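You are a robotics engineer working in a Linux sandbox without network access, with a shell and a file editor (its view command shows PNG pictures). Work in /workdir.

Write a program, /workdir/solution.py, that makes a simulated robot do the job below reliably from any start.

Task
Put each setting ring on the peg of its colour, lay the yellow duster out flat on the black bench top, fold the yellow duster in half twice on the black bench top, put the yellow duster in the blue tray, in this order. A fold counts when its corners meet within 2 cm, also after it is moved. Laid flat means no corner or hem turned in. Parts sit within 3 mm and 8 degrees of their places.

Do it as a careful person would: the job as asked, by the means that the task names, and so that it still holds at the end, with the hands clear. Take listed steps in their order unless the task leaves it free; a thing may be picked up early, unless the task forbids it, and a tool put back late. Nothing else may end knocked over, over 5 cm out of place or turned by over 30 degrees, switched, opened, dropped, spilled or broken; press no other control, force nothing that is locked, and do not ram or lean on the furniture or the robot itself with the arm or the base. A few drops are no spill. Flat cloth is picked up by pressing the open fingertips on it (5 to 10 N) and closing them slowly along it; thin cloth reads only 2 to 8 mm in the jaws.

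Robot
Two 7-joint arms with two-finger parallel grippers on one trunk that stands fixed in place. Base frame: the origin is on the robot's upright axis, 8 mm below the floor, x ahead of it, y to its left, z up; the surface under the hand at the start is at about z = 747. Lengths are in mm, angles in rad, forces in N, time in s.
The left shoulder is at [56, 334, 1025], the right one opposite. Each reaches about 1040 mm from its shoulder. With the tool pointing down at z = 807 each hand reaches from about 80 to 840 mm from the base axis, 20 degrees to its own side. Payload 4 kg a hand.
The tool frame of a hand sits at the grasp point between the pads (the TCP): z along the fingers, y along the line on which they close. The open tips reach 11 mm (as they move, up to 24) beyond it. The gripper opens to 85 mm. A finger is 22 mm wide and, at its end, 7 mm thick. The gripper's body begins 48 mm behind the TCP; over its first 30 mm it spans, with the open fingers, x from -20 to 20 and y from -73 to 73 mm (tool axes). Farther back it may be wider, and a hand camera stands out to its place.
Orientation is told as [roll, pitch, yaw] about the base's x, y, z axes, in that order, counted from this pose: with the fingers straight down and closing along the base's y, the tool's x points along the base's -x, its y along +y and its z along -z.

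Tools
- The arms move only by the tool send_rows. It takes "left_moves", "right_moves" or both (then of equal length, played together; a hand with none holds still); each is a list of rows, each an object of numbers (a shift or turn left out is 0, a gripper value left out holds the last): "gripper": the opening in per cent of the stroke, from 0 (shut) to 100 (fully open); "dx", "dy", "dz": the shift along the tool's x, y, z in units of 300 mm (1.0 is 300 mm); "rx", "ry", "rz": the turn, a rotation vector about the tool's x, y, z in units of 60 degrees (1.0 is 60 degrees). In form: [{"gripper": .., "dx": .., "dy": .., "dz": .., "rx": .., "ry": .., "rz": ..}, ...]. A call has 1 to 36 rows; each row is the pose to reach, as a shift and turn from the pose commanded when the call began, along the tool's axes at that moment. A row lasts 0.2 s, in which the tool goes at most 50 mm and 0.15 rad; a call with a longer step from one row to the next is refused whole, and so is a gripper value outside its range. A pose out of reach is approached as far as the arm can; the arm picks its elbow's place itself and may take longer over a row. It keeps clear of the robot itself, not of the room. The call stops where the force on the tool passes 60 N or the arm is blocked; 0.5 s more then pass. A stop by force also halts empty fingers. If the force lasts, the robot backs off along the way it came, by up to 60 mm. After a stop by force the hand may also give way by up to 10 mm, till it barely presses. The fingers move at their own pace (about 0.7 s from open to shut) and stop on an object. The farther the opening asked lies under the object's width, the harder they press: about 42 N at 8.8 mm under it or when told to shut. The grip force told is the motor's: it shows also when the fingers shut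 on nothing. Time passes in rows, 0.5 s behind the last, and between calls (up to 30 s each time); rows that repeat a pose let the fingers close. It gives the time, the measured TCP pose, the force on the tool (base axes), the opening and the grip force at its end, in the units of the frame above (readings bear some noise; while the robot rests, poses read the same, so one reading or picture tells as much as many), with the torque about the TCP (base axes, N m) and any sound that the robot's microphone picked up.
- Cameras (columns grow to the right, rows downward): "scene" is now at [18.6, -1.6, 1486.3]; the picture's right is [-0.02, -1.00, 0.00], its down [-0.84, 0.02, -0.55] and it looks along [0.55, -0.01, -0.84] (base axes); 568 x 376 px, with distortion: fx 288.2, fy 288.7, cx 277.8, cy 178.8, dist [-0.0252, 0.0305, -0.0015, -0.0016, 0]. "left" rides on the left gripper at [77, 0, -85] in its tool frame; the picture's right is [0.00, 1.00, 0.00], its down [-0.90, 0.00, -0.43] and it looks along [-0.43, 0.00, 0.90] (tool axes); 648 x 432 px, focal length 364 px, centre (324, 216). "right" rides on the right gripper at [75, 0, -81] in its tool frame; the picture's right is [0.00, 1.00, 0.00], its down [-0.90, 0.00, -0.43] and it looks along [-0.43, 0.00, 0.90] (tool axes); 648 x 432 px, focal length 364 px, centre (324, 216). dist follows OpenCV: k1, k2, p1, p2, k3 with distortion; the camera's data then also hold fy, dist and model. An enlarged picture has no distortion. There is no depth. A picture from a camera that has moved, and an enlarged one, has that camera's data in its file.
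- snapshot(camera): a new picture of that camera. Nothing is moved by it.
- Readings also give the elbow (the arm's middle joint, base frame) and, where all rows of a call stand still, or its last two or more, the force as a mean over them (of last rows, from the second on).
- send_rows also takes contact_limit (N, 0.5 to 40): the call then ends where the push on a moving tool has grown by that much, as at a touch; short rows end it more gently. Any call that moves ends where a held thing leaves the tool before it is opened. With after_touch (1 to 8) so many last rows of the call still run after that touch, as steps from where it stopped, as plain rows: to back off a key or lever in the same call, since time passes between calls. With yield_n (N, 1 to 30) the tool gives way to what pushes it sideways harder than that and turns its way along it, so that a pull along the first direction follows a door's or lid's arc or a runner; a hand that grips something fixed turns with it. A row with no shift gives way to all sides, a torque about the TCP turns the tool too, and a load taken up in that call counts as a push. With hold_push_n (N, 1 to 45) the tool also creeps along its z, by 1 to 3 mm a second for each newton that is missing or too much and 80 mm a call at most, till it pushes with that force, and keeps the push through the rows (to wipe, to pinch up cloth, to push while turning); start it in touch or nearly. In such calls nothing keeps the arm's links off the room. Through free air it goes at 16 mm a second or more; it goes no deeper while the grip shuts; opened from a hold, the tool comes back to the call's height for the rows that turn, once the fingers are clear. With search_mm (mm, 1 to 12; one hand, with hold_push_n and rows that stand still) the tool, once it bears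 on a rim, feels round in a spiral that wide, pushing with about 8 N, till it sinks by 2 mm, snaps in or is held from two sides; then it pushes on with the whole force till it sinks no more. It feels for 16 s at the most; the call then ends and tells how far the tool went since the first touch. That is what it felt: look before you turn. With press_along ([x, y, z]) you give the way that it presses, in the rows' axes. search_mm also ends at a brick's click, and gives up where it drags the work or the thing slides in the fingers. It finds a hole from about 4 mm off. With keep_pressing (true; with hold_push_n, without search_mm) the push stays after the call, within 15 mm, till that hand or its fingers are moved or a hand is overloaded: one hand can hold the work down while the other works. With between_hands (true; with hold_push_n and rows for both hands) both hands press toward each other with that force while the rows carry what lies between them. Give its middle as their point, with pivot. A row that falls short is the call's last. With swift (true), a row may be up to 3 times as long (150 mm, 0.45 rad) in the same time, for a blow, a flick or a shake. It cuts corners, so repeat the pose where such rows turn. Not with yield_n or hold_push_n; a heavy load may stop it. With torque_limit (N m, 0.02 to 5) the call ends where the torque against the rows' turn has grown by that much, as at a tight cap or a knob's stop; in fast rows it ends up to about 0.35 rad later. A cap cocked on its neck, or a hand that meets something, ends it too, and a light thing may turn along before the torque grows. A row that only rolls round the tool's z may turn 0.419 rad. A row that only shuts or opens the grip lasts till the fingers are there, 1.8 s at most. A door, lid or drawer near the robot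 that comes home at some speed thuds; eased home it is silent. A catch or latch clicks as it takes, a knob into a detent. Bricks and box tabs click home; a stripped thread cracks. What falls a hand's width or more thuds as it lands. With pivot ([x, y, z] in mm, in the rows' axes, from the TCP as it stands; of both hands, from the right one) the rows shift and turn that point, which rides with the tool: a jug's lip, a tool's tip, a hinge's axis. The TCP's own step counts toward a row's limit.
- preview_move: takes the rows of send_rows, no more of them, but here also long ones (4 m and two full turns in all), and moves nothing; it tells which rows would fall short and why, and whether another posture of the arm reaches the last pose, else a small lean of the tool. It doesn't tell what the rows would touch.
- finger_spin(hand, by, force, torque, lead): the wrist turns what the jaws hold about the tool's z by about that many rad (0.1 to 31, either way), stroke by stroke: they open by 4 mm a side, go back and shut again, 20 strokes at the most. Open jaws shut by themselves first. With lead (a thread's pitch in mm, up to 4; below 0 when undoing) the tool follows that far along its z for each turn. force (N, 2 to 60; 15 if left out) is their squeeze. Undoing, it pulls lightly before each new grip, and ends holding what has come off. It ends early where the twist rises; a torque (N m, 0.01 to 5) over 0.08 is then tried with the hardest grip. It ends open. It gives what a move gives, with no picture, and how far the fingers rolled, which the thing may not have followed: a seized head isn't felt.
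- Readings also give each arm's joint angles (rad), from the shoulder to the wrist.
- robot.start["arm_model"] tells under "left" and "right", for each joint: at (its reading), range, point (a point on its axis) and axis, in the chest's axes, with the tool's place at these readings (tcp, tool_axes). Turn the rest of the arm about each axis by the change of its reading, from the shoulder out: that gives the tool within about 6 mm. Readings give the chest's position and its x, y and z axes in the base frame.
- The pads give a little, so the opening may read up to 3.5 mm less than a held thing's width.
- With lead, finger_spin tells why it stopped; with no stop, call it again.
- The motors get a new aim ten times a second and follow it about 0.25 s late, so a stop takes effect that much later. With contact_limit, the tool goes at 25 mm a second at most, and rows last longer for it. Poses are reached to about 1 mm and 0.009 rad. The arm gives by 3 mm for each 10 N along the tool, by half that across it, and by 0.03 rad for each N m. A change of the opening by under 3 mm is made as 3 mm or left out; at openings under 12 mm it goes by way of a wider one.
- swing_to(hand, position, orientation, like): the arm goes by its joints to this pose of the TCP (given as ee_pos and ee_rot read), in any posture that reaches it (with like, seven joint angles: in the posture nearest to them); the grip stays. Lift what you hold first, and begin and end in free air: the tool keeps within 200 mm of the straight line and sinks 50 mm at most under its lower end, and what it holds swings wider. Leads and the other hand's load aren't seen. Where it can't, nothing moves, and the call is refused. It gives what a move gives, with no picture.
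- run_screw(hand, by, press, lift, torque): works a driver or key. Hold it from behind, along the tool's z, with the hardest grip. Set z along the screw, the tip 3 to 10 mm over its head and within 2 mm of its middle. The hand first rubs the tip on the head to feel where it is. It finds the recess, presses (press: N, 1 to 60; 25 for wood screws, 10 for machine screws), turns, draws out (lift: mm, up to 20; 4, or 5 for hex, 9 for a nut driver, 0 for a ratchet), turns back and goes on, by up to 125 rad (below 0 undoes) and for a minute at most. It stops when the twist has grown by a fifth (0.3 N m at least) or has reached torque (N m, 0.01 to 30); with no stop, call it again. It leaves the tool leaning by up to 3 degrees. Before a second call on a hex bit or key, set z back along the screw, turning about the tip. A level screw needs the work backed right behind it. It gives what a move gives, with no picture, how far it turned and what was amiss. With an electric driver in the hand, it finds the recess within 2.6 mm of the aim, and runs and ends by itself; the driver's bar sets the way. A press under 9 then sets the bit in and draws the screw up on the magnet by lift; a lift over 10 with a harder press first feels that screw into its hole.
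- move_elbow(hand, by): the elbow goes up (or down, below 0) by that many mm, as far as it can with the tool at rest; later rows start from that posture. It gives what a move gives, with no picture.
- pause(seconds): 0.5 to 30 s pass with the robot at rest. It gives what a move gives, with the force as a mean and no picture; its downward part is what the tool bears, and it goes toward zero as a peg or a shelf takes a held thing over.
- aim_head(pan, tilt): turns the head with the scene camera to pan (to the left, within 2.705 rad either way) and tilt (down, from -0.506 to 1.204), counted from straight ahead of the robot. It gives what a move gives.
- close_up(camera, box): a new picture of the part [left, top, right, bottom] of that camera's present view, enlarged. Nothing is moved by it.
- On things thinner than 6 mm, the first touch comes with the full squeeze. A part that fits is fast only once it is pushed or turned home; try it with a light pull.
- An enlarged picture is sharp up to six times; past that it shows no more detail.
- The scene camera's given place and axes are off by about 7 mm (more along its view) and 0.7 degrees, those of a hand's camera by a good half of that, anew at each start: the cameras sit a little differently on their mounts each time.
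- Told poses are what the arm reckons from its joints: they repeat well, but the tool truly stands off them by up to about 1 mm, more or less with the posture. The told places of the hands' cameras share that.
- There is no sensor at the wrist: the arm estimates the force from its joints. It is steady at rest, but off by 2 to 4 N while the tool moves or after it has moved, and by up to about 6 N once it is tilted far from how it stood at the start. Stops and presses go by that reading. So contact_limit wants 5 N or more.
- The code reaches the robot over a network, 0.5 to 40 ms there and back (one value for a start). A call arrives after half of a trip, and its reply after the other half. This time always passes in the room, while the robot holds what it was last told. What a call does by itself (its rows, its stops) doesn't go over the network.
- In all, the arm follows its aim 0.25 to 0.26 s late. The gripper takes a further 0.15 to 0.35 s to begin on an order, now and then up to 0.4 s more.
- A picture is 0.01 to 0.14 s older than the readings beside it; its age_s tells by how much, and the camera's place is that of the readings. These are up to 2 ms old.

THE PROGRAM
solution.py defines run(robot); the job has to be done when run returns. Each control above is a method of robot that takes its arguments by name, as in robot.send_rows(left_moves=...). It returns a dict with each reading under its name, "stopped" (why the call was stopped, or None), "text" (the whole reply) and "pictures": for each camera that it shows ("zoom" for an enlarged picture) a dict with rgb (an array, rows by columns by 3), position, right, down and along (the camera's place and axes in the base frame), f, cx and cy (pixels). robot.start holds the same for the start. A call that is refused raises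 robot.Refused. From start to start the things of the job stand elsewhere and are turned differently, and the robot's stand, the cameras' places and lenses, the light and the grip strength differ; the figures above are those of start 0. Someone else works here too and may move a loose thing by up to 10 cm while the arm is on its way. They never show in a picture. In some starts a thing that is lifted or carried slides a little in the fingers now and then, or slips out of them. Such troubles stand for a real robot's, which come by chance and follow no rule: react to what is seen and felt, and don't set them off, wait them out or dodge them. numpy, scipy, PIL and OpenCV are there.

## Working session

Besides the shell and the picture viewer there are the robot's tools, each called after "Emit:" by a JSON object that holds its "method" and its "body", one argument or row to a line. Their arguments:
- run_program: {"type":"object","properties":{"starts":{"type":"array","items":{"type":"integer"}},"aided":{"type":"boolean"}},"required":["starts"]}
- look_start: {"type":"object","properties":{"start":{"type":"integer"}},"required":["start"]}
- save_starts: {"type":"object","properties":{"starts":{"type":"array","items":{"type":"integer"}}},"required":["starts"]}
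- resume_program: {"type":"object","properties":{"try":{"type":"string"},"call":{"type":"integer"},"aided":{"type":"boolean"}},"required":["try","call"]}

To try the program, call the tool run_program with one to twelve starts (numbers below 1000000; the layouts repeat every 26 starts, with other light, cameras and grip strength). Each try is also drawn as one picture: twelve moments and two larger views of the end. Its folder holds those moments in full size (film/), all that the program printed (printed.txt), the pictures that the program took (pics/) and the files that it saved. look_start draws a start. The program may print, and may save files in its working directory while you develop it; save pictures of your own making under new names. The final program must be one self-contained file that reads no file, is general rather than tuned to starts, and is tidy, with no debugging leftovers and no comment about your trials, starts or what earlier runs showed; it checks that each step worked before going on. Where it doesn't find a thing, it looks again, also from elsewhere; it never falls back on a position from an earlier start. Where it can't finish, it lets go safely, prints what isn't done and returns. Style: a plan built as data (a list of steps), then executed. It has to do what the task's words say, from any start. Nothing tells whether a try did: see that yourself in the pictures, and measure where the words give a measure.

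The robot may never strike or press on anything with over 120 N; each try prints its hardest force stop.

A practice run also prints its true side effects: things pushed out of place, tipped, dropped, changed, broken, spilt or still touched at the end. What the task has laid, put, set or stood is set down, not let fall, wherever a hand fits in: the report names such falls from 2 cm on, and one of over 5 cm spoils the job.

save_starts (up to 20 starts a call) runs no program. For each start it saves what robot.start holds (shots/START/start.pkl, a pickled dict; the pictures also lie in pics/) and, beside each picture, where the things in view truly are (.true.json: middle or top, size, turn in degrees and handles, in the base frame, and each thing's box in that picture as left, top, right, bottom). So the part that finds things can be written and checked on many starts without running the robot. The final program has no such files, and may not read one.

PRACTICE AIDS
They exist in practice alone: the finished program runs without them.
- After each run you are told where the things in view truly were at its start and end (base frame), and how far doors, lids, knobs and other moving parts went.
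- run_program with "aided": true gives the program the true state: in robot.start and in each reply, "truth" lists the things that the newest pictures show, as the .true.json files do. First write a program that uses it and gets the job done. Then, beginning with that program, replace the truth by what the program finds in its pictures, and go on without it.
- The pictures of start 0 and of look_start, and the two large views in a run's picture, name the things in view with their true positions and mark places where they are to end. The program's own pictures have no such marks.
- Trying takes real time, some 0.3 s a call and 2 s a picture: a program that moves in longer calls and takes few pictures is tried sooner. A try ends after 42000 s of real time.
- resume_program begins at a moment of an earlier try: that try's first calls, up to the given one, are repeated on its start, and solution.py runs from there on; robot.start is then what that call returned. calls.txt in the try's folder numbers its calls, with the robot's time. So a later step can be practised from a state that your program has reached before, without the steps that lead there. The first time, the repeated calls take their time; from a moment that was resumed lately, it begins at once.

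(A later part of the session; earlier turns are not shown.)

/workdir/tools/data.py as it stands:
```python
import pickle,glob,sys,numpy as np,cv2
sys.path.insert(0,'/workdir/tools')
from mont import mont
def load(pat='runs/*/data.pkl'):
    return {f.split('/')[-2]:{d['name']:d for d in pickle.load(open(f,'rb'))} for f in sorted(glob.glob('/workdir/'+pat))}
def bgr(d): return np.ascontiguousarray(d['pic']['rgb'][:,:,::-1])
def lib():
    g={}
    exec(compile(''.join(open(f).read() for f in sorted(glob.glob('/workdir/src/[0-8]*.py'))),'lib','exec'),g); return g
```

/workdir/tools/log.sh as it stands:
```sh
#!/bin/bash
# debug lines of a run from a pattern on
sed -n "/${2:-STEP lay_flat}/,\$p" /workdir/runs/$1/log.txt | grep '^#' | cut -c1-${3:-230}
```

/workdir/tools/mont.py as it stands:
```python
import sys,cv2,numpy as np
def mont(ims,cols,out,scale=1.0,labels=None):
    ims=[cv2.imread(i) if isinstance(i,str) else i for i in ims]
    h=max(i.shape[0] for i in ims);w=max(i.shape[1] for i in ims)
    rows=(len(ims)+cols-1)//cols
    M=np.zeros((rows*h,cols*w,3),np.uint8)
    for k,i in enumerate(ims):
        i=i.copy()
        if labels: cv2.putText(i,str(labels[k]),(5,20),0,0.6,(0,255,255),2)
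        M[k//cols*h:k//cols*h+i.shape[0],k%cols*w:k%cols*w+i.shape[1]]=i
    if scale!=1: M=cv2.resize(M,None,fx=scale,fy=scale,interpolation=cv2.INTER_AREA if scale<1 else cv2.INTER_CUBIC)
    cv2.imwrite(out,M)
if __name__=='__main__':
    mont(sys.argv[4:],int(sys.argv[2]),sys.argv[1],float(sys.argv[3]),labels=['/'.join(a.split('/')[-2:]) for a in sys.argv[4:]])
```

```bash
cd /workdir && export PYTHONPATH=$PYTHONPATH:tools && cat tools/flat.py tools/ed.py; tools/log.sh 065_start27 'STEP lay' 170 | head -90; python tools/flat.py 6 0.42 065_start27:0:400
```

```text
# flat.py cols scale RUN[:from[:to]]...: only the free looks (hands at rest) of the lay-flat steps, labelled with what followed
import sys,re,cv2,numpy as np,os
from mont import mont
ims=[];lb=[]; s=float(sys.argv[2])
for a in sys.argv[3:]:
    p=a.split(':'); lo=int(p[1]) if len(p)>1 else 0; hi=int(p[2]) if len(p)>2 else 9999
    L=open(f'/workdir/runs/{p[0]}/log.txt').read().split('\n'); step='lay'
    for i,l in enumerate(L):
        if ' STEP ' in l: step=l.split('STEP ')[1]
        m=re.match(r'>> (\d+) close_up',l)
        if m and step.startswith('lay') and 'snapshot' in L[i-1] and lo<=int(m[1])<=hi:
            f=f'/workdir/runs/{p[0]}/v{int(m[1]):03d}.png'
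            if os.path.exists(f): ims.append(cv2.resize(cv2.imread(f)[:,60:-60],None,fx=s,fy=s,interpolation=cv2.INTER_AREA)); lb.append(f"{p[0].split('start')[1]}:{m[1]}")
mont(ims,int(sys.argv[1]),'/workdir/tmp/a.png',1,lb)
def sub(p,a,b):
    p='/workdir/src/'+p; s=open(p).read(); assert a in s,(p,a); open(p,'w').write(s.replace(a,b))
def cut(p,a,b,new):
    p='/workdir/src/'+p; s=open(p).read(); i=s.index(a); j=s.index(b,i) if b else len(s); open(p,'w').write(s[:i]+new+s[j:])
#105 STEP lay the duster out flat
#108 TRUE 0.23 [120, 195, 118, 111, 163, 211] [[619, -131, 739], [582, -246, 739], [770, -194, 741], [721, -86, 739]]
#108   grips ('left', [ 633.7, -126.9], [259.3,   3.2,  16.9]) ('right', [ 612.9, -237. ], [79.3,  0. ,  0. ]) 65.7
#111   strayed 0.0
#113   pinch [3.2, 3.6]
#116   span 229.8
#117   runway [545.9 284.8] -2.29 -41.05
#120 TRUE 0.57 [208, 193, 245, 221, 287, 325] [[507, 384, 747], [512, 176, 757], [319, 167, 742], [287, 410, 739]]
#120   hem 177.71 293.47 19.54 12.44 11.05
#123 TRUE 0.58 [188, 196, 236, 225, 275, 320] [[512, 374, 748], [518, 186, 759], [322, 175, 745], [289, 409, 739]]
#123   hem 177.71 291.34 17.72 23.41 11.08
#126 TRUE 0.58 [198, 193, 235, 223, 278, 320] [[510, 380, 748], [516, 182, 759], [323, 173, 745], [288, 406, 739]]
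#126   hem 177.71 292.33 14.25 25.91 10.84
#132 TRUE 0.6 [213, 186, 235, 216, 284, 316] [[504, 391, 748], [508, 178, 748], [322, 173, 745], [288, 406, 739]]
#132   hem 180.0 290.2 14.25 26.11 9.63
#132   grips ('left', [330. , 402.1], [278.5,   0. ,  -0. ]) ('right', [370.6, 131.1], [278.5,   0. ,  -0. ]) 125.4
#136   strayed 18.37
#138   pinch [2.9, 3.2]
#141   span 271.66
#142   runway [545.9 284.8] -2.29 -27.75
#145 TRUE 0.7 [234, 253, 231, 265, 345, 351] [[260, 434, 743], [259, 200, 739], [512, 198, 746], [525, 429, 741]]
#145   hem 177.71 296.08 8.69 13.94 4.79
#150 TRUE 0.73 [234, 270, 232, 268, 356, 355] [[260, 434, 744], [259, 200, 739], [529, 200, 746], [528, 432, 741]]
#150   hem 180.0 297.03 7.25 13.5 4.89
#150   grips ('left', [303.1, 424.6], [269.2,  -0. ,  -0. ]) ('right', [299.4, 149.6], [269.2,  -0. ,  -0. ]) 126.37
#153   strayed 0.0
#155   pinch [2.3, 6.4]
#158   span 267.43
#159   runway [545.9 284.8] -2.29 -28.91
#162 TRUE 0.7 [290, 230, 239, 265, 354, 367] [[525, 428, 742], [483, 141, 741], [259, 194, 745], [260, 433, 739]]
#162   hem 177.71 297.04 13.22 13.84 3.37
#167 TRUE 0.73 [299, 236, 239, 269, 357, 377] [[529, 428, 746], [487, 132, 741], [259, 194, 745], [260, 433, 739]]
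#167   hem 180.0 297.01 12.51 13.5 3.74
#167   grips ('left', [300.3, 424.6], [269.6,  -0. ,  -0. ]) ('right', [298.5, 144.6], [269.6,  -0. ,  -0. ]) 131.24
#171   strayed 0.0
#173   pinch [2.9, 3.2]
#176   span 273.33
#177   runway [545.9 284.8] -2.29 -27.75
#180 TRUE 0.7 [237, 252, 233, 265, 347, 351] [[259, 436, 743], [259, 199, 739], [511, 197, 745], [524, 430, 741]]
#180   hem 177.71 298.06 10.56 7.97 3.79
#185 TRUE 0.73 [237, 268, 231, 269, 357, 354] [[258, 436, 743], [259, 199, 739], [527, 200, 745], [527, 431, 741]]
#185   hem 180.0 299.06 8.69 6.62 4.11
#185   grips ('left', [276.2, 426.9], [268.9,  -0. ,  -0. ]) ('right', [270.6, 149. ], [268.9,  -0. ,  -0. ]) 128.82
#189   strayed 0.0
#191   pinch [3.6, 3.2]
#194   span 273.18
#195   runway [545.9 284.8] -2.29 -27.75
#199 TRUE 0.79 [288, 292, 239, 324, 401, 407] [[551, 429, 752], [508, 145, 773], [222, 199, 745], [227, 438, 739]]
#199   hem 177.71 297.08 13.22 12.13 3.58
#204 TRUE 0.82 [275, 275, 238, 335, 410, 384] [[562, 430, 754], [494, 163, 765], [222, 200, 745], [227, 438, 739]]
#204   rect [292.3 348.  299.1 342. ] misfit 28.74 blunt 21.66 wavy 12.63 area 1.06
#204   hem 180.0 299.11 14.62 13.59 4.79
#204   grips ('left', [242.6, 429.2], [268.5,   0.2,   8.6]) ('right', [235.2, 150.3], [268.5,  -0. ,  -0. ]) 106.36
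#207   strayed 0.0
#209   pinch [2.3, 3.2]
#212   span 273.36
#213   runway [545.9 284.8] -2.29 -27.75
#216 TRUE 0.77 [237, 323, 237, 325, 404, 397] [[226, 433, 742], [228, 196, 739], [549, 192, 781], [551, 428, 753]]
#216   hem 177.71 300.0 11.44 8.62 2.84
#222 TRUE 0.82 [237, 357, 238, 342, 432, 412] [[226, 433, 742], [228, 196, 739], [585, 192, 739], [568, 429, 753]]
#222   rect [359.  297.1 353.  299. ] misfit 33.3 blunt 7.16 wavy 5.47 area 1.02
#222   hem 180.0 299.0 10.44 11.63 2.84
#222   grips ('left', [241.7, 426.1], [270.2,  -0. ,   8.6]) ('right', [242.6, 147.1], [270.2,   0. ,  -0. ]) 113.74
#225   strayed 0.0
#227   pinch [2.9, 4.0]
#230   span 272.64
#231   runway [545.9 284.8] -2.29 -27.75
#235 TRUE 0.78 [230, 308, 239, 323, 402, 383] [[551, 428, 753], [534, 198, 752], [226, 190, 744], [228, 429, 739]]
#235   hem 177.71 297.03 21.34 18.78 4.61
#238 TRUE 0.77 [234, 309, 239, 308, 391, 386] [[550, 427, 753], [541, 193, 754], [232, 198, 744], [242, 437, 739]]
#238   hem 177.71 295.17 23.08 17.88 4.58
#241 TRUE 0.78 [232, 305, 240, 318, 400, 381] [[552, 426, 755], [534, 194, 751], [229, 190, 744], [234, 430, 739]]
#241   hem 177.71 298.06 21.15 16.19 4.12
#247 TRUE 0.82 [233, 345, 240, 337, 416, 414] [[571, 427, 754], [574, 194, 754], [229, 190, 744], [234, 430, 739]]
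#247   rect [356. 295. 350. 296.] misfit 33.07 blunt 10.08 wavy 6.47 area 1.04
#247   hem 180.0 296.03 20.62 14.87 3.84
#247   grips ('left', [248.1, 424.6], [269.2,   0.1,   8.6]) ('right', [244.3, 142.6], [269.2,  -0. ,  -0. ]) 118.08
#250   strayed 0.0
#252   pinch [3.2, 3.2]
#255   span 277.14
#256   runway [545.9 284.8] -2.29 -27.75
#259 TRUE 0.78 [237, 328, 248, 326, 415, 398] [[226, 431, 742], [229, 194, 739], [554, 180, 783], [552, 427, 754]]
#259   hem 177.71 300.01 10.81 8.62 2.95
#265 TRUE 0.81 [237, 356, 246, 340, 435, 411] [[226, 431, 742], [229, 194, 739], [585, 185, 739], [566, 430, 753]]
#265   rect [300.1 353.  300.  359. ] misfit 32.2 blunt 8.25 wavy 4.58 area 1.01
#265   hem 180.0 300.0 11.16 6.62 3.16
#265   grips ('left', [241.2, 424.2], [270.2,  -0. ,   8.6]) ('right', [242.2, 144.2], [270.2,   0. ,  -0. ]) 115.44
#268   strayed 0.0
#270   pinch [2.9, 3.2]
#273   span 274.58
```

```bash
cd /workdir && cat src/10_head.py src/20_arms.py
```

```text
import contextlib
import itertools
from collections import Counter, namedtuple
from functools import partial

import cv2
import numpy as np
from scipy import ndimage
from scipy.optimize import least_squares
from scipy.spatial.transform import Rotation

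HANDS = ("left", "right")
SHOULDER = {"left": np.array([60.0, 330.0]), "right": np.array([60.0, -330.0])}
SHOULDER_HEIGHT, UPPER_ARM, FOREARM, HAND_LENGTH = 1025.0, 421.0, 314.0, 310.0
ELBOW_ROOM = 510.0
FINGERS_DOWN = np.diag([-1.0, 1.0, -1.0])
UP = np.array([0.0, 0.0, 1.0])
STROKE = 85.0
TIP = 24.5
HEAD_AIM = (0.0, 0.95)

# the hand and its camera as balls: x, y, z in the tool's axes and the radius
HAND_BALLS = np.array([[0, 50, -60, 24], [0, -50, -60, 24], [0, 0, -130, 46], [0, 0, -220, 52],
                       [80, 35, -100, 28], [80, -35, -100, 28]], float)
ARM_RADII = (54, 58, 64, 70, 76, 76, 76, 80, 95)

COLOURS = ("white", "blue", "green", "red")
USUAL_BENCH_HEIGHT = 745.0
RING_HEIGHT = 14.0
BLOCK_HEIGHT = 18.0
STAND_HEIGHT = 38.0
TRAY_HEIGHT = 25.0

LARGEST_SIDE = 360.0
PRESS = 7.5
EMPTY = 1.2
FOUR_LAYERS = 5.5
WORK_PLACE = np.array([450.0, 60.0])

# hue, half the width of its range (degrees) and least saturation
HUES = {"red": (358, 16, 0.35), "green": (135, 40, 0.25), "blue": (218, 28, 0.3),
        "yellow": (51, 13, 0.45), "warm": (40, 28, 0.2)}


class Setback(Exception):
    """A step did not come off; it may be tried again."""


class Spoilt(Setback):
    """What an earlier step brought about no longer holds."""


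def unit(v):
    v = np.asarray(v, float)
    return v / max(np.linalg.norm(v), 1e-9)


def heading(v):
    return float(np.arctan2(v[1], v[0]))


def toward(angle):
    return np.array([np.cos(angle), np.sin(angle)])


def left_of(v):
    return np.array([-v[1], v[0]])


def wrap(angle):
    return (angle + np.pi) % (2 * np.pi) - np.pi


def dist(a, b):
    return float(np.linalg.norm(np.asarray(a, float) - np.asarray(b, float)))


def grid_of(xs, ys):
    return np.array(list(itertools.product(xs, ys)), float)


def hull_of(points):
    return cv2.convexHull(np.asarray(points, np.float32))[:, 0].astype(float)


def box_round(points):
    """The corners of the smallest rectangle round the points, anticlockwise."""
    corners = cv2.boxPoints(cv2.minAreaRect(np.asarray(points, np.float32))).astype(float)
    return corners[np.argsort([heading(c) for c in corners - corners.mean(axis=0)])]


def length_and_width(box):
    """The sides of a rectangle as vectors, the longer first."""
    return sorted((box[1] - box[0], box[2] - box[1]), key=np.linalg.norm, reverse=True)


def gap(outlines, points):
    """The least distance from the points to the outlines; below 0 if one lies within."""
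    return min((-cv2.pointPolygonTest(np.float32(outline), (float(x), float(y)), True)
                for outline in outlines for x, y in np.reshape(points, (-1, 2))), default=1e3)


def circle(xy, radius):
    return xy + radius * toward(np.linspace(0, 2 * np.pi, 16, endpoint=False)).T



# ---------------------------------------------------------------------------------------------
# Moving the arms
# ---------------------------------------------------------------------------------------------

def pose(xy, z, yaw, lean=(0.0, 0.0)):
    """A tool pose as six numbers. The yaw is not wrapped, so that it tells the wrist's winding;
    lean is the way (base x, y) in which the hand's body tips from the vertical, in rad."""
    return np.array([xy[0], xy[1], z, yaw, lean[0], lean[1]], float)


def axes_of(p):
    tip_over = Rotation.from_rotvec([-p[5], p[4], 0.0])
    return (tip_over * Rotation.from_euler("z", p[3])).as_matrix() @ FINGERS_DOWN


def fingers_of(p):
    """The way in which the fingers point."""
    lean = np.hypot(p[4], p[5])
    return -np.array([*(p[4:] * np.sinc(lean / np.pi)), np.cos(lean)])


def tip_of(p):
    return p[:3] + TIP * fingers_of(p)


def tip_pose(xy, z, yaw, lean=(0.0, 0.0)):
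    """The pose that has the shut fingertips at xy, z."""
    p = pose(xy, z, yaw, lean)
    p[:3] -= TIP * fingers_of(p)
    return p


def shifted(p, dxy=(0.0, 0.0), dz=0.0):
    return p + np.array([dxy[0], dxy[1], dz, 0.0, 0.0, 0.0])


def nearer_hand(xy):
    return min(HANDS, key=lambda hand: dist(SHOULDER[hand], xy))


def easy_yaw(hand, xy):
    """The yaw at which the wrist is in the middle of its range."""
    return np.pi + heading(np.asarray(xy)[:2] - SHOULDER[hand])


def wound(hand, xy, yaw):
    """The same yaw, counted so that it lies in the wrist's range."""
    middle = easy_yaw(hand, xy)
    return middle + wrap(yaw - middle)


def posture(hand, p):
    """Where the shoulder, the raised elbow and the wrist are at this pose."""
    shoulder = np.array([*SHOULDER[hand], SHOULDER_HEIGHT])
    wrist = p[:3] - HAND_LENGTH * fingers_of(p)
    reach, line = dist(wrist, shoulder), unit(wrist - shoulder)
    along = np.clip((FOREARM ** 2 + reach ** 2 - UPPER_ARM ** 2) / (2 * FOREARM * reach), -1, 1)
    forearm = along * line - np.sqrt(1 - along ** 2) * unit(UP - line[2] * line)
    return shoulder, wrist - FOREARM * forearm, wrist


def ease(hand, p):
    """Roughly by how many mm the arm stays within its limits at this pose."""
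    shoulder, elbow, wrist = posture(hand, p)
    reach = dist(wrist, shoulder)
    bend = np.arccos(np.clip(unit(wrist - elbow) @ unit(p[:3] - wrist), -1, 1))
    twist = abs(p[3] - easy_yaw(hand, wrist))
    return min(reach - 230, 728 - reach, 300 * (1.98 - bend), 150 * (2.95 - twist),
               ELBOW_ROOM - abs(elbow[1]))


def hand_balls(p):
    return p[:3] + HAND_BALLS[:, :3] @ axes_of(p).T


def apart(poses):
    """Roughly how many mm of room two arms leave each other at these poses."""
    if len(poses) < 2:
        return np.inf

    def balls(hand):
        p = poses[hand]
        shoulder, elbow, wrist = posture(hand, p)
        on_arm = [*np.linspace(wrist, elbow, 5), *np.linspace(elbow, shoulder, 5)[1:]]
        return np.array([*hand_balls(p), *on_arm]), np.r_[HAND_BALLS[:, 3], ARM_RADII]

    (left, sizes), (right, _) = balls("left"), balls("right")
    return (np.linalg.norm(left[:, None] - right, axis=2) - sizes[:, None] - sizes).min()


def comfort(margin):
    """A score for a margin in mm: 0 where it is ample, falling steeply as it runs out."""
    return np.minimum(margin - 30, 0) + 5 * np.minimum(margin - 10, 0)


def within_reach(hand, xy, z, yaw, lean):
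    """A pose with the fingertips at xy, z, turned and leant as little otherwise than asked as the
    arm needs. Returns its score and the pose."""
    easy, choices = easy_yaw(hand, xy), []
    turned = np.clip(yaw, easy - 2.7, easy + 2.7)
    for extra in (0, 0.15, -0.15, 0.3, -0.3, 0.45, 0.6, 0.75):
        p = tip_pose(xy, z, turned, lean + extra * unit(SHOULDER[hand] - xy))
        score = comfort(ease(hand, p))
        choices.append((score - 40 * abs(extra) - 60 * abs(turned - yaw), p))
        if score == 0:
            break
    return max(choices, key=lambda choice: choice[0])


class Arms:
    """Moves the hands through poses given in the base frame."""

    def __init__(self, robot):
        self.robot = robot
        self.state = robot.start
        self.wall = np.array([0.0, -600.0]), np.array([0.0, 1.0])

    def wall_room(self, p):
        """How far a hand at this pose stays from the wall beside the bench."""
        point, inward = self.wall
        return ((hand_balls(p)[:, :2] - point) @ inward - HAND_BALLS[:, 3]).min()

    def call(self, control, **arguments):
        try:
            self.state = getattr(self.robot, control)(**arguments)
        except self.robot.Refused as refusal:
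            raise Setback(f"{control} was refused: {refusal}")
        return self.state

    def position(self, hand):
        return np.array(self.state[hand + "_ee_pos"], float)

    def axes(self, hand):
        return Rotation.from_euler("xyz", self.state[hand + "_ee_rot"]).as_matrix() @ FINGERS_DOWN

    def width(self, hand):
        return self.state[hand + "_width"]

    def holds(self, hand):
        return self.width(hand) >= EMPTY and (self.width(hand) < 12 or self.state[hand + "_finger_force"] > 8)

    def force(self, hand):
        return np.array(self.state.get(hand + "_mean force", self.state[hand + "_contact_force"]))

    def pose(self, hand):
        place, axes = self.position(hand), self.axes(hand)
        back = -axes[:, 2]
        lean = unit(back[:2]) * np.arccos(np.clip(back[2], -1, 1))
        upright = Rotation.from_rotvec([lean[1], -lean[0], 0.0]).as_matrix() @ axes
        roll = self.state[hand + "_joint angles"][6]
        rough = easy_yaw(hand, place) + (roll if hand == "right" else -roll)
        return pose(place, place[2], rough + wrap(heading(-upright[:, 0]) - rough), lean)

    def row(self, hand, target, opening):
        axes = self.axes(hand)
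        shift = axes.T @ (target[:3] - self.position(hand)) / 300
        turn = Rotation.from_matrix(axes.T @ axes_of(target)).as_rotvec() / (np.pi / 3)
        row = dict(zip(("dx", "dy", "dz", "rx", "ry", "rz"), map(float, [*shift, *turn])))
        if opening is not None:
            row["gripper"] = float(np.clip(100 * opening / STROKE, 0, 100))
        return row

    def raise_elbow(self, hand, sides=(-1, 1)):
        """Raises an elbow that has swung down to one of these sides (1 is the left)."""
        swing = self.state[hand + "_elbow"][1] - posture(hand, self.pose(hand))[1][1]
        if abs(swing) > 45 and np.sign(swing) in sides:
            with contextlib.suppress(Setback):
                self.call("move_elbow", hand=hand, by=250)

    def follow(self, ways, step=42.0, turn=0.14, opening=None, slack=18, **options):
        """Takes each hand in `ways` along its list of poses, in step with the other.
        Returns why the motion was stopped, or None."""
        hands = list(ways)
        for hand in hands:
            outward = np.sign(SHOULDER[hand][1])
            if (ways[hand][-1][1] - self.position(hand)[1]) * outward > 60:
                self.raise_elbow(hand, [outward])
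        knots = np.array([[self.pose(h), *ways[h]] for h in hands]).transpose(1, 0, 2)
        if any(self.wall_room(p) < min(self.wall_room(here) - 3, 0) for knot in knots for p, here in zip(knot, knots[0])):
            raise Setback("the hand would come too near to the wall")
        track = []
        for a, b in zip(knots, knots[1:]):
            rows = max(np.linalg.norm((b - a)[:, :3], axis=1).max() / step,
                       np.linalg.norm((b - a)[:, 3:], axis=1).max() / turn, 1)
            track.extend(np.linspace(a, b, int(np.ceil(rows)) + 1)[1:])
        for first in range(0, len(track), 36):
            part = track[first:first + 36]
            moves = {h + "_moves": [self.row(h, p[i], opening) for p in part]
                     for i, h in enumerate(hands)}
            stopped = self.call("send_rows", **moves, **options)["stopped"]
            if stopped and "contact_limit" in options:
                return stopped
            if stopped:
                raise Setback(stopped)
            for i, h in enumerate(hands):
                miss = self.pose(h) - part[-1][i]
                if max(np.linalg.norm(miss[:3]), 180 * np.linalg.norm(miss[3:])) > slack:
                    raise Setback(f"the {h} hand fell short of its pose")
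            if first + 36 < len(track):
                rest = {h: [p[i] for p in track[first + 36:]] for i, h in enumerate(hands)}
                return self.follow(rest, step * 1.01, turn * 1.01, opening, slack, **options)
        return None

    def move(self, hand, *poses, **options):
        return self.follow({hand: poses}, **options)

    def settle(self, targets, within=0.4):
        """Corrects the small errors that a move leaves."""
        for _ in range(3):
            off = {h: [p] for h, p in targets.items() if dist(self.position(h), p[:3]) > within}
            if not off:
                return
            self.follow(off)

    def rise(self, hands, by, **options):
        return self.follow({h: [shifted(self.pose(h), dz=by)] for h in hands}, **options)

    def grip(self, hands, *openings, **options):
        rows = [{"gripper": float(np.clip(100 * w / STROKE, 0, 100))} for w in openings]
        return self.call("send_rows", **{h + "_moves": rows for h in hands}, **options)
```

View /workdir/tmp/a.png

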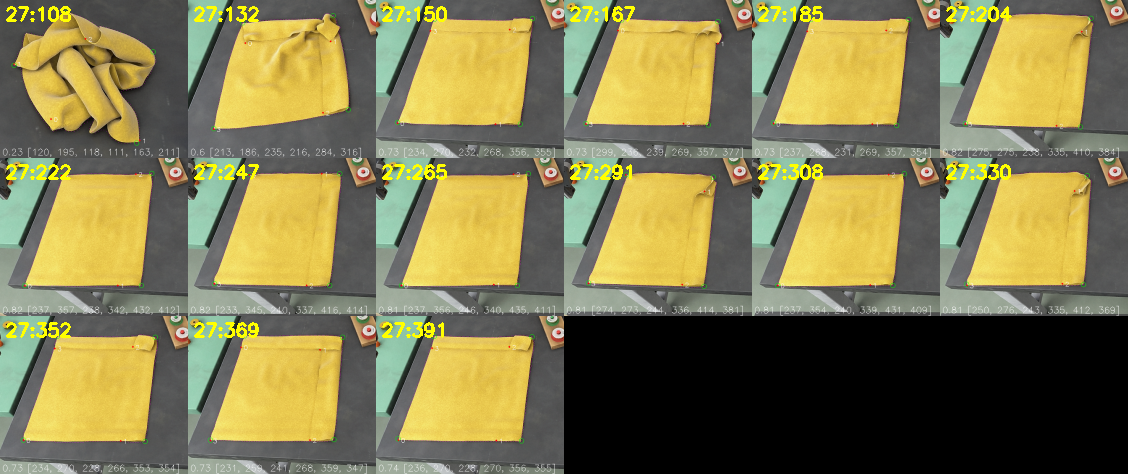

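```bash
cd /workdir && export PYTHONPATH=$PYTHONPATH:tools && tools/log.sh 065_start36 'STEP lay' 170 | head -60; python tools/flat.py 6 0.45 065_start36 065_start39
```

```text
#102 STEP lay the duster out flat
#105 TRUE 0.23 [127, 186, 113, 126, 152, 228] [[692, -46, 735], [706, -173, 735], [837, -49, 781], [783, 42, 741]]
#105   grips ('left', [699.5, -28.1], [282.8,  -1.9,   8.4]) ('right', [ 727. , -149.1], [102.8,  -0. ,   0. ]) 55.09
#108   strayed 0.0
#110   pinch [1.9, 2.9]
#113   span 307.3
#114   runway [577.7   1.2] -3.89 -3.27
#116 TRUE 0.79 [338, 265, 352, 206, 400, 432] [[535, 175, 737], [549, -163, 740], [285, -138, 735], [332, 211, 735]]
#116   hem 176.11 354.27 18.16 10.66 5.42
#121 TRUE 0.81 [341, 259, 352, 204, 399, 432] [[533, 175, 737], [543, -166, 750], [285, -138, 735], [332, 211, 735]]
#121   rect [305.9 351.9 284.8 352. ] misfit 37.53 blunt 20.28 wavy 5.71 area 1.03
#121   hem 180.0 352.02 18.29 10.66 4.21
#121   grips ('left', [343.2, 201.6], [82.5,  0. ,  0. ]) ('right', [ 299.3, -131.5], [262.5,  -0. ,  -0. ]) 120.0
#124   strayed 0.0
#126   pinch [1.9, 2.4]
#129   runway [286.3   9.9] 176.11 -30.79
#130 SETBACK stopped in row 14 (left hand): the held thing left the tool; the commanded pose is now the measured one
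#134 STEP lay the duster out flat
#136 TRUE 0.26 [184, 224, 119, 96, 64, 108] [[551, -37, 740], [367, -41, 743], [584, 17, 751], [465, 6, 750]]
#136   grips ('left', [434.1,  74.5], [229.7,  -0. ,  -0. ]) ('right', [321.6, -58.3], [229.7,  -0. ,  -0. ]) 30.69
#139   strayed 0.0
#141   pinch [2.9, 2.4]
#144   span 298.73
#145   runway [577.7   1.2] -3.89 -3.27
#147 TRUE 0.47 [298, 260, 61, 225, 201, 321] [[323, -16, 735], [598, -130, 753], [485, 104, 736], [463, 161, 735]]
#147   hem 176.11 174.15 43.89 7.59 3.87
#150 TRUE 0.47 [308, 275, 48, 220, 185, 317] [[326, -6, 735], [608, -130, 755], [472, 109, 736], [474, 157, 739]]
#150   hem 176.11 175.79 39.65 8.57 4.02
#153 TRUE 0.47 [306, 271, 33, 203, 211, 294] [[320, -10, 735], [603, -125, 755], [487, 120, 737], [463, 134, 755]]
#153   hem 176.11 182.0 36.64 7.95 5.61
#159 TRUE 0.49 [332, 269, 33, 200, 208, 297] [[322, -9, 735], [642, -101, 735], [486, 119, 738], [461, 134, 755]]
#159   hem 180.0 182.13 35.13 7.44 6.44
#159   grips ('left', [452.4, 131.3], [238.9,  -0. ,  -0. ]) ('right', [361.6, -19.5], [238.9,  -0. ,  -0. ]) 32.49
#162   strayed 0.0
#164   pinch [1.9, 2.9]
#167   span 170.75
#168   runway [577.7   1.2] -3.89 -3.27
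#170 TRUE 0.54 [264, 270, 182, 185, 366, 208] [[546, -96, 736], [282, -74, 735], [321, 193, 754], [443, 58, 736]]
#170   hem 176.11 276.68 19.58 10.75 16.94
#173 TRUE 0.59 [249, 259, 203, 162, 359, 212] [[542, -80, 741], [293, -101, 735], [271, 156, 759], [443, 49, 736]]
#173   hem 176.11 295.03 24.64 11.37 17.15
#176 TRUE 0.59 [257, 256, 196, 183, 370, 214] [[543, -91, 746], [286, -93, 735], [272, 162, 759], [438, 59, 736]]
#176   hem 176.11 294.08 17.56 10.16 18.78
#182 TRUE 0.61 [268, 256, 196, 196, 384, 214] [[554, -99, 742], [286, -93, 735], [272, 162, 759], [438, 59, 736]]
#182   hem 180.0 295.04 15.26 12.5 18.83
#182   grips ('left', [331.3, 174. ], [89.,  0.,  0.]) ('right', [326.9, -85.9], [269.,  -0.,  -0.]) 44.0
#187   strayed 0.0
#189   pinch [0.0, 2.9]
#190 SETBACK the fingers did not catch the cloth
#191 STEP lay the duster out flat
#193 TRUE 0.61 [257, 258, 195, 195, 383, 208] [[535, -114, 742], [279, -89, 735], [277, 169, 756], [432, 52, 736]]
#193   grips ('left', [337.1, 176.2], [265.9,  -0. ,  -0. ]) ('right', [318.2, -86.1], [265.9,  -0. ,  -0. ]) 114.72
#196   strayed 0.0
#198   pinch [0.3, 2.9]
#199 SETBACK the fingers did not catch the cloth
#200 STEP lay the duster out flat
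#202 TRUE 0.6 [254, 255, 198, 195, 385, 207] [[525, -121, 742], [273, -85, 735], [273, 170, 754], [430, 50, 736]]
#202   grips ('left', [337.4, 176.2], [264.5,  -0. ,  -0. ]) ('right', [312.3, -83.6], [264.5,  -0. ,  -0. ]) 112.78
#205   strayed 0.0
#207   pinch [0.0, 2.4]
```

View /workdir/tmp/a.png

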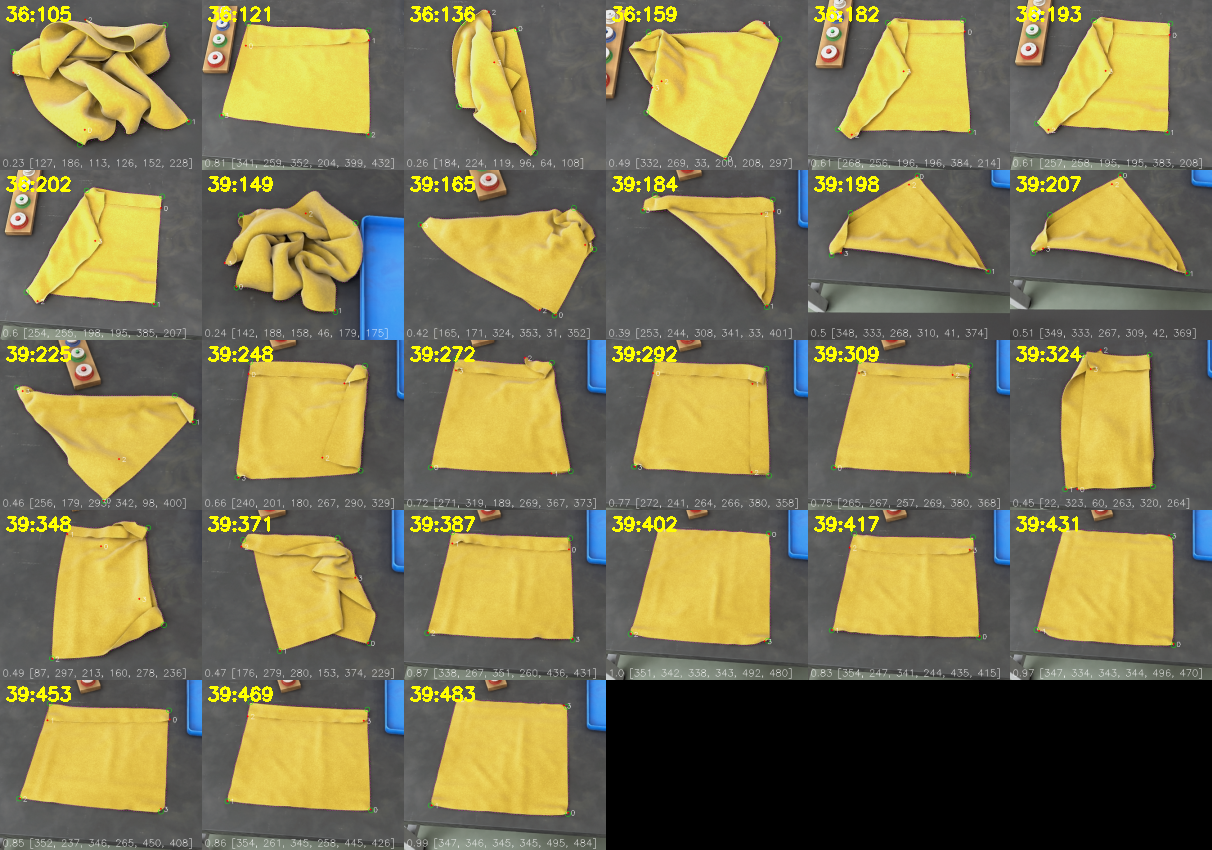

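```bash
cd /workdir && export PYTHONPATH=$PYTHONPATH:tools && cat tools/folds.py tmp/t6.py; python tools/folds.py 065_start28 065_start29 065_start30 065_start32 065_start34 065_start39; grep -h -A1 -E '^#(402|431|483) TRUE' runs/065_start39/log.txt | cut -c1-200; ls runs | tail -40
```

```text
# per-stage corner report + montage of the looks after each fold
import sys,re,glob,cv2,numpy as np
from mont import mont
ims=[];lb=[]
for run in sys.argv[1:]:
    step=None; rows=[]
    for l in open(f'/workdir/runs/{run}/log.txt'):
        if ' STEP ' in l: step=l.split('STEP ')[1].strip(); rows.append([step,None,None,''])
        if ' pinch ' in l and rows: rows[-1][3]=l.split('pinch')[1].strip()
        m=re.match(r'#(\d+) TRUE (\S+) (\[.*?\]) (.*)',l)
        if m and rows: rows[-1][1:3]=int(m[1]),np.array(eval(m[4]))
    out=run
    for step,n,C,w in rows:
        if n is None or not step.startswith(('lay','fold','put the d')): continue
        d=[int(round(np.linalg.norm((C[i]-C[j])[:2]))) for i,j in ((0,1),(1,2),(2,3),(3,0),(0,2),(1,3))]
        tag={'lay':'L','put':'T'}.get(step[:3],'F2' if 'again' in step else 'F1')
        out+=f" | {tag}#{n} {'' if tag=='L' else 'w'+w.replace(' ','')} {[x for x in d if x<200] if tag!='L' else d[:4]} z{(C[:,2]-C[:,2].min()).tolist()}".replace(', ',',')
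        ims.append(cv2.resize(cv2.imread(f'/workdir/runs/{run}/v{n:03d}.png')[:,70:-70],None,fx=0.62,fy=0.62,interpolation=cv2.INTER_AREA)); lb.append(f"{run.split('start')[1]}:{n}")
    print(out)
mont(ims,4 if len(ims)<=8 else 6 if len(ims)%4 else 8 if len(ims)>20 else 4,'/workdir/tmp/a.png',1,lb)
import re,glob,pickle,sys,numpy as np,cv2
from data import lib
g=lib(); globals().update({k:g[k] for k in ('unit','left_of','heading','toward','largest_quadrangle','hull_of','wrap','dist')})
np.set_printoptions(precision=1,suppress=True,linewidth=200)
def sidefit(o,a,b):
    u=unit(b-a); s=(o-a)@u/dist(a,b); d=(o-a)@left_of(u); m=(s>0.12)&(s<0.88)&(abs(d)<25)
    k,c=np.polyfit(s[m]*dist(a,b),d[m],1); return heading(u)+np.arctan(k)
for run in sorted(sum([glob.glob(f'runs/{p}_*') for p in sys.argv[1:]],[])):
    L=open(run+'/log.txt').read().split(' STEP '); S={s['n']:s for s in pickle.load(open(run+'/shapes.pkl','rb'))}
    for part in L:
        if not part.startswith('fold the duster in half'): continue
        T=re.findall(r'#(\d+) TRUE \S+ \[.*?\] (.*)',part); G=re.findall(r"\('(\w+)', \[(.*?)\]",part); w=re.findall(r'pinch (.*)',part); rw=re.findall(r'runway \[.*?\] (\S+)',part)
        if len(T)<2 or not rw: continue
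        C0,C1=np.array(eval(T[0][1]),float)[:,:2],np.array(eval(T[-1][1]),float)[:,:2]; P=[np.array(eval(x[1])) for x in G[:2]]
        across=unit(P[0]-P[1]); ahead=-left_of(across); far=(C0-C0.mean(0))@ahead>0; way=np.radians(float(rw[0]))
        axis=unit(C0[far].mean(0)-C0[~far].mean(0)); err=[(p-C0.mean(0))@axis for p in P]
        d=C1[far].mean(0)-C1[~far].mean(0); o=S[int(T[0][0])]['outline']; q=largest_quadrangle(hull_of(o))
        q=max([np.roll(q,-i,0) for i in range(4)],key=lambda c:unit(c[1]-c[0])@across)
        ang=[np.degrees(wrap(sidefit(o,q[i],q[(i+1)%4])-heading(across)-i*np.pi/2)) for i in range(4)]
        print(run[5:],'F2' if 'again' in part[:40] else 'F1',T[0][0],'aim err',np.array(err),'w',w[0],'far-near',np.array([d@toward(way),d@left_of(toward(way))]),'sides(far,l,near,r)',np.array(ang),'freemid',round(((q[1]+q[2])/2-C0.mean(0))@axis,1))
        sh=g['Shape'].__new__(g['Shape']); sh.outline=o; sh.corners=q; m,a,Ln,Wd=sh.frame(heading(ahead)); hs=dist(*P)/2
        print('NEW',run[5:],'F2' if 'again' in part[:40] else 'F1',T[0][0],np.array([(m+s*hs*left_of(a)-C0.mean(0))@axis for s in(1,-1)]),'shift',np.array([(m+s*hs*left_of(a)-p)@axis for s,p in zip((1,-1),P)]),w[0],round(d@left_of(toward(way))),round(Ln),round(Wd))
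065_start28 | L#153  [355,352,354,346] z[0,1,4,0] | F1#166 w[2.4,2.9] [9,2] z[1,0,0,1] | F2#179 w[4.1,4.3] [11,3,2,7,8,4] z[3,3,1,0] | T#186 w[4.1] [11,3,2,7,8,4] z[3,3,1,0] | T#215 w[7.9] [8,2,15,9,6,17] z[2,2,1,0]
065_start29 | L#153  [353,353,352,345] z[0,1,5,5] | F1#166 w[2.3,2.1] [7,6] z[0,0,0,7] | F2#209 w[9.1,8.8] [41,22,5,25,29,21] z[4,9,4,0] | T#216 w[5.2] [41,22,5,25,29,21] z[4,9,4,0] | T#245 w[6.8] [34,20,6,21,26,18] z[4,10,4,0]
065_start30 | L#213  [348,350,354,351] z[7,2,3,0] | F1#226 w[1.9,1.9] [8,9] z[6,0,0,5] | F2#239 w[4.0,3.1] [9,6,1,13,12,7] z[9,3,2,0] | T#260 w[7.9] [4,5,3,10,9,7] z[9,3,2,0]
065_start32 | L#153  [353,349,352,352] z[0,2,2,3] | F1#166 w[2.0,2.0] [6,4] z[1,0,0,5] | F2#180 w[3.6,3.6] [9,17,1,13,12,18] z[0,0,2,0] | T#201 w[9.6] [6,21,7,22,15,28] z[2,2,4,0]
065_start34 | L#177  [353,350,350,348] z[12,2,0,14] | F1#192 w[2.0,2.3] [1,11] z[11,0,4,5] | F2#206 w[4.0,4.0] [9,3,1,9,8,2] z[0,1,9,10] | T#229 w[11.2] [10,3,3,9,9,1] z[0,1,7,8]
065_start39 | L#198  [349,333,269,310] z[0,11,5,9] | L#309  [265,267,257,269] z[0,1,12,4] | F1#322 w[2.9,2.0] [22,60] z[0,0,17,21] | L#483  [348,346,346,345] z[14,0,6,0] | F1#496 w[2.3,2.3] [16,25] z[1,3,8,0] | F2#531 w[4.9,3.6] [26,18,22,11,15,26] z[20,14,0,9] | T#552 w[10.4] [23,19,23,13,13,23] z[15,14,0,7]
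#402 TRUE 1.0 [351, 342, 338, 343, 492, 480] [[600, -121, 738], [623, 230, 737], [281, 254, 737], [259, -84, 750]]
#402   rect [339.1 352.6 342.8 349.4] misfit 6.83 blunt 20.5 wavy 14.61 area 1.07
--
#431 TRUE 0.97 [347, 334, 343, 344, 496, 470] [[254, -94, 750], [291, 251, 737], [625, 236, 742], [598, -106, 741]]
#431   rect [342.5 352.5 336.6 355.1] misfit 9.83 blunt 23.06 wavy 17.79 area 1.07
--
#483 TRUE 0.99 [347, 346, 345, 345, 495, 484] [[257, -95, 752], [279, 252, 738], [625, 236, 744], [602, -109, 738]]
#483   rect [339.6 356.7 352.4 351.7] misfit 10.37 blunt 14.56 wavy 10.16 area 1.06
041_start4
041_start8
042_start31
043_start31
044_start26
045_start26
046_start26
047_start26
048_start26
049_start26
050_start27
050_start28
050_start29
050_start32
050_start33
050_start34
050_start39
050_start41
051_start33
052_start33
053_start33
054_start26
055_start26
056_start26
057_start26
058_start26
059_start26
060_start26
061_start26
062_start26
063_start26
064_start26
065_start27
065_start28
065_start29
065_start30
065_start32
065_start34
065_start36
065_start39
```

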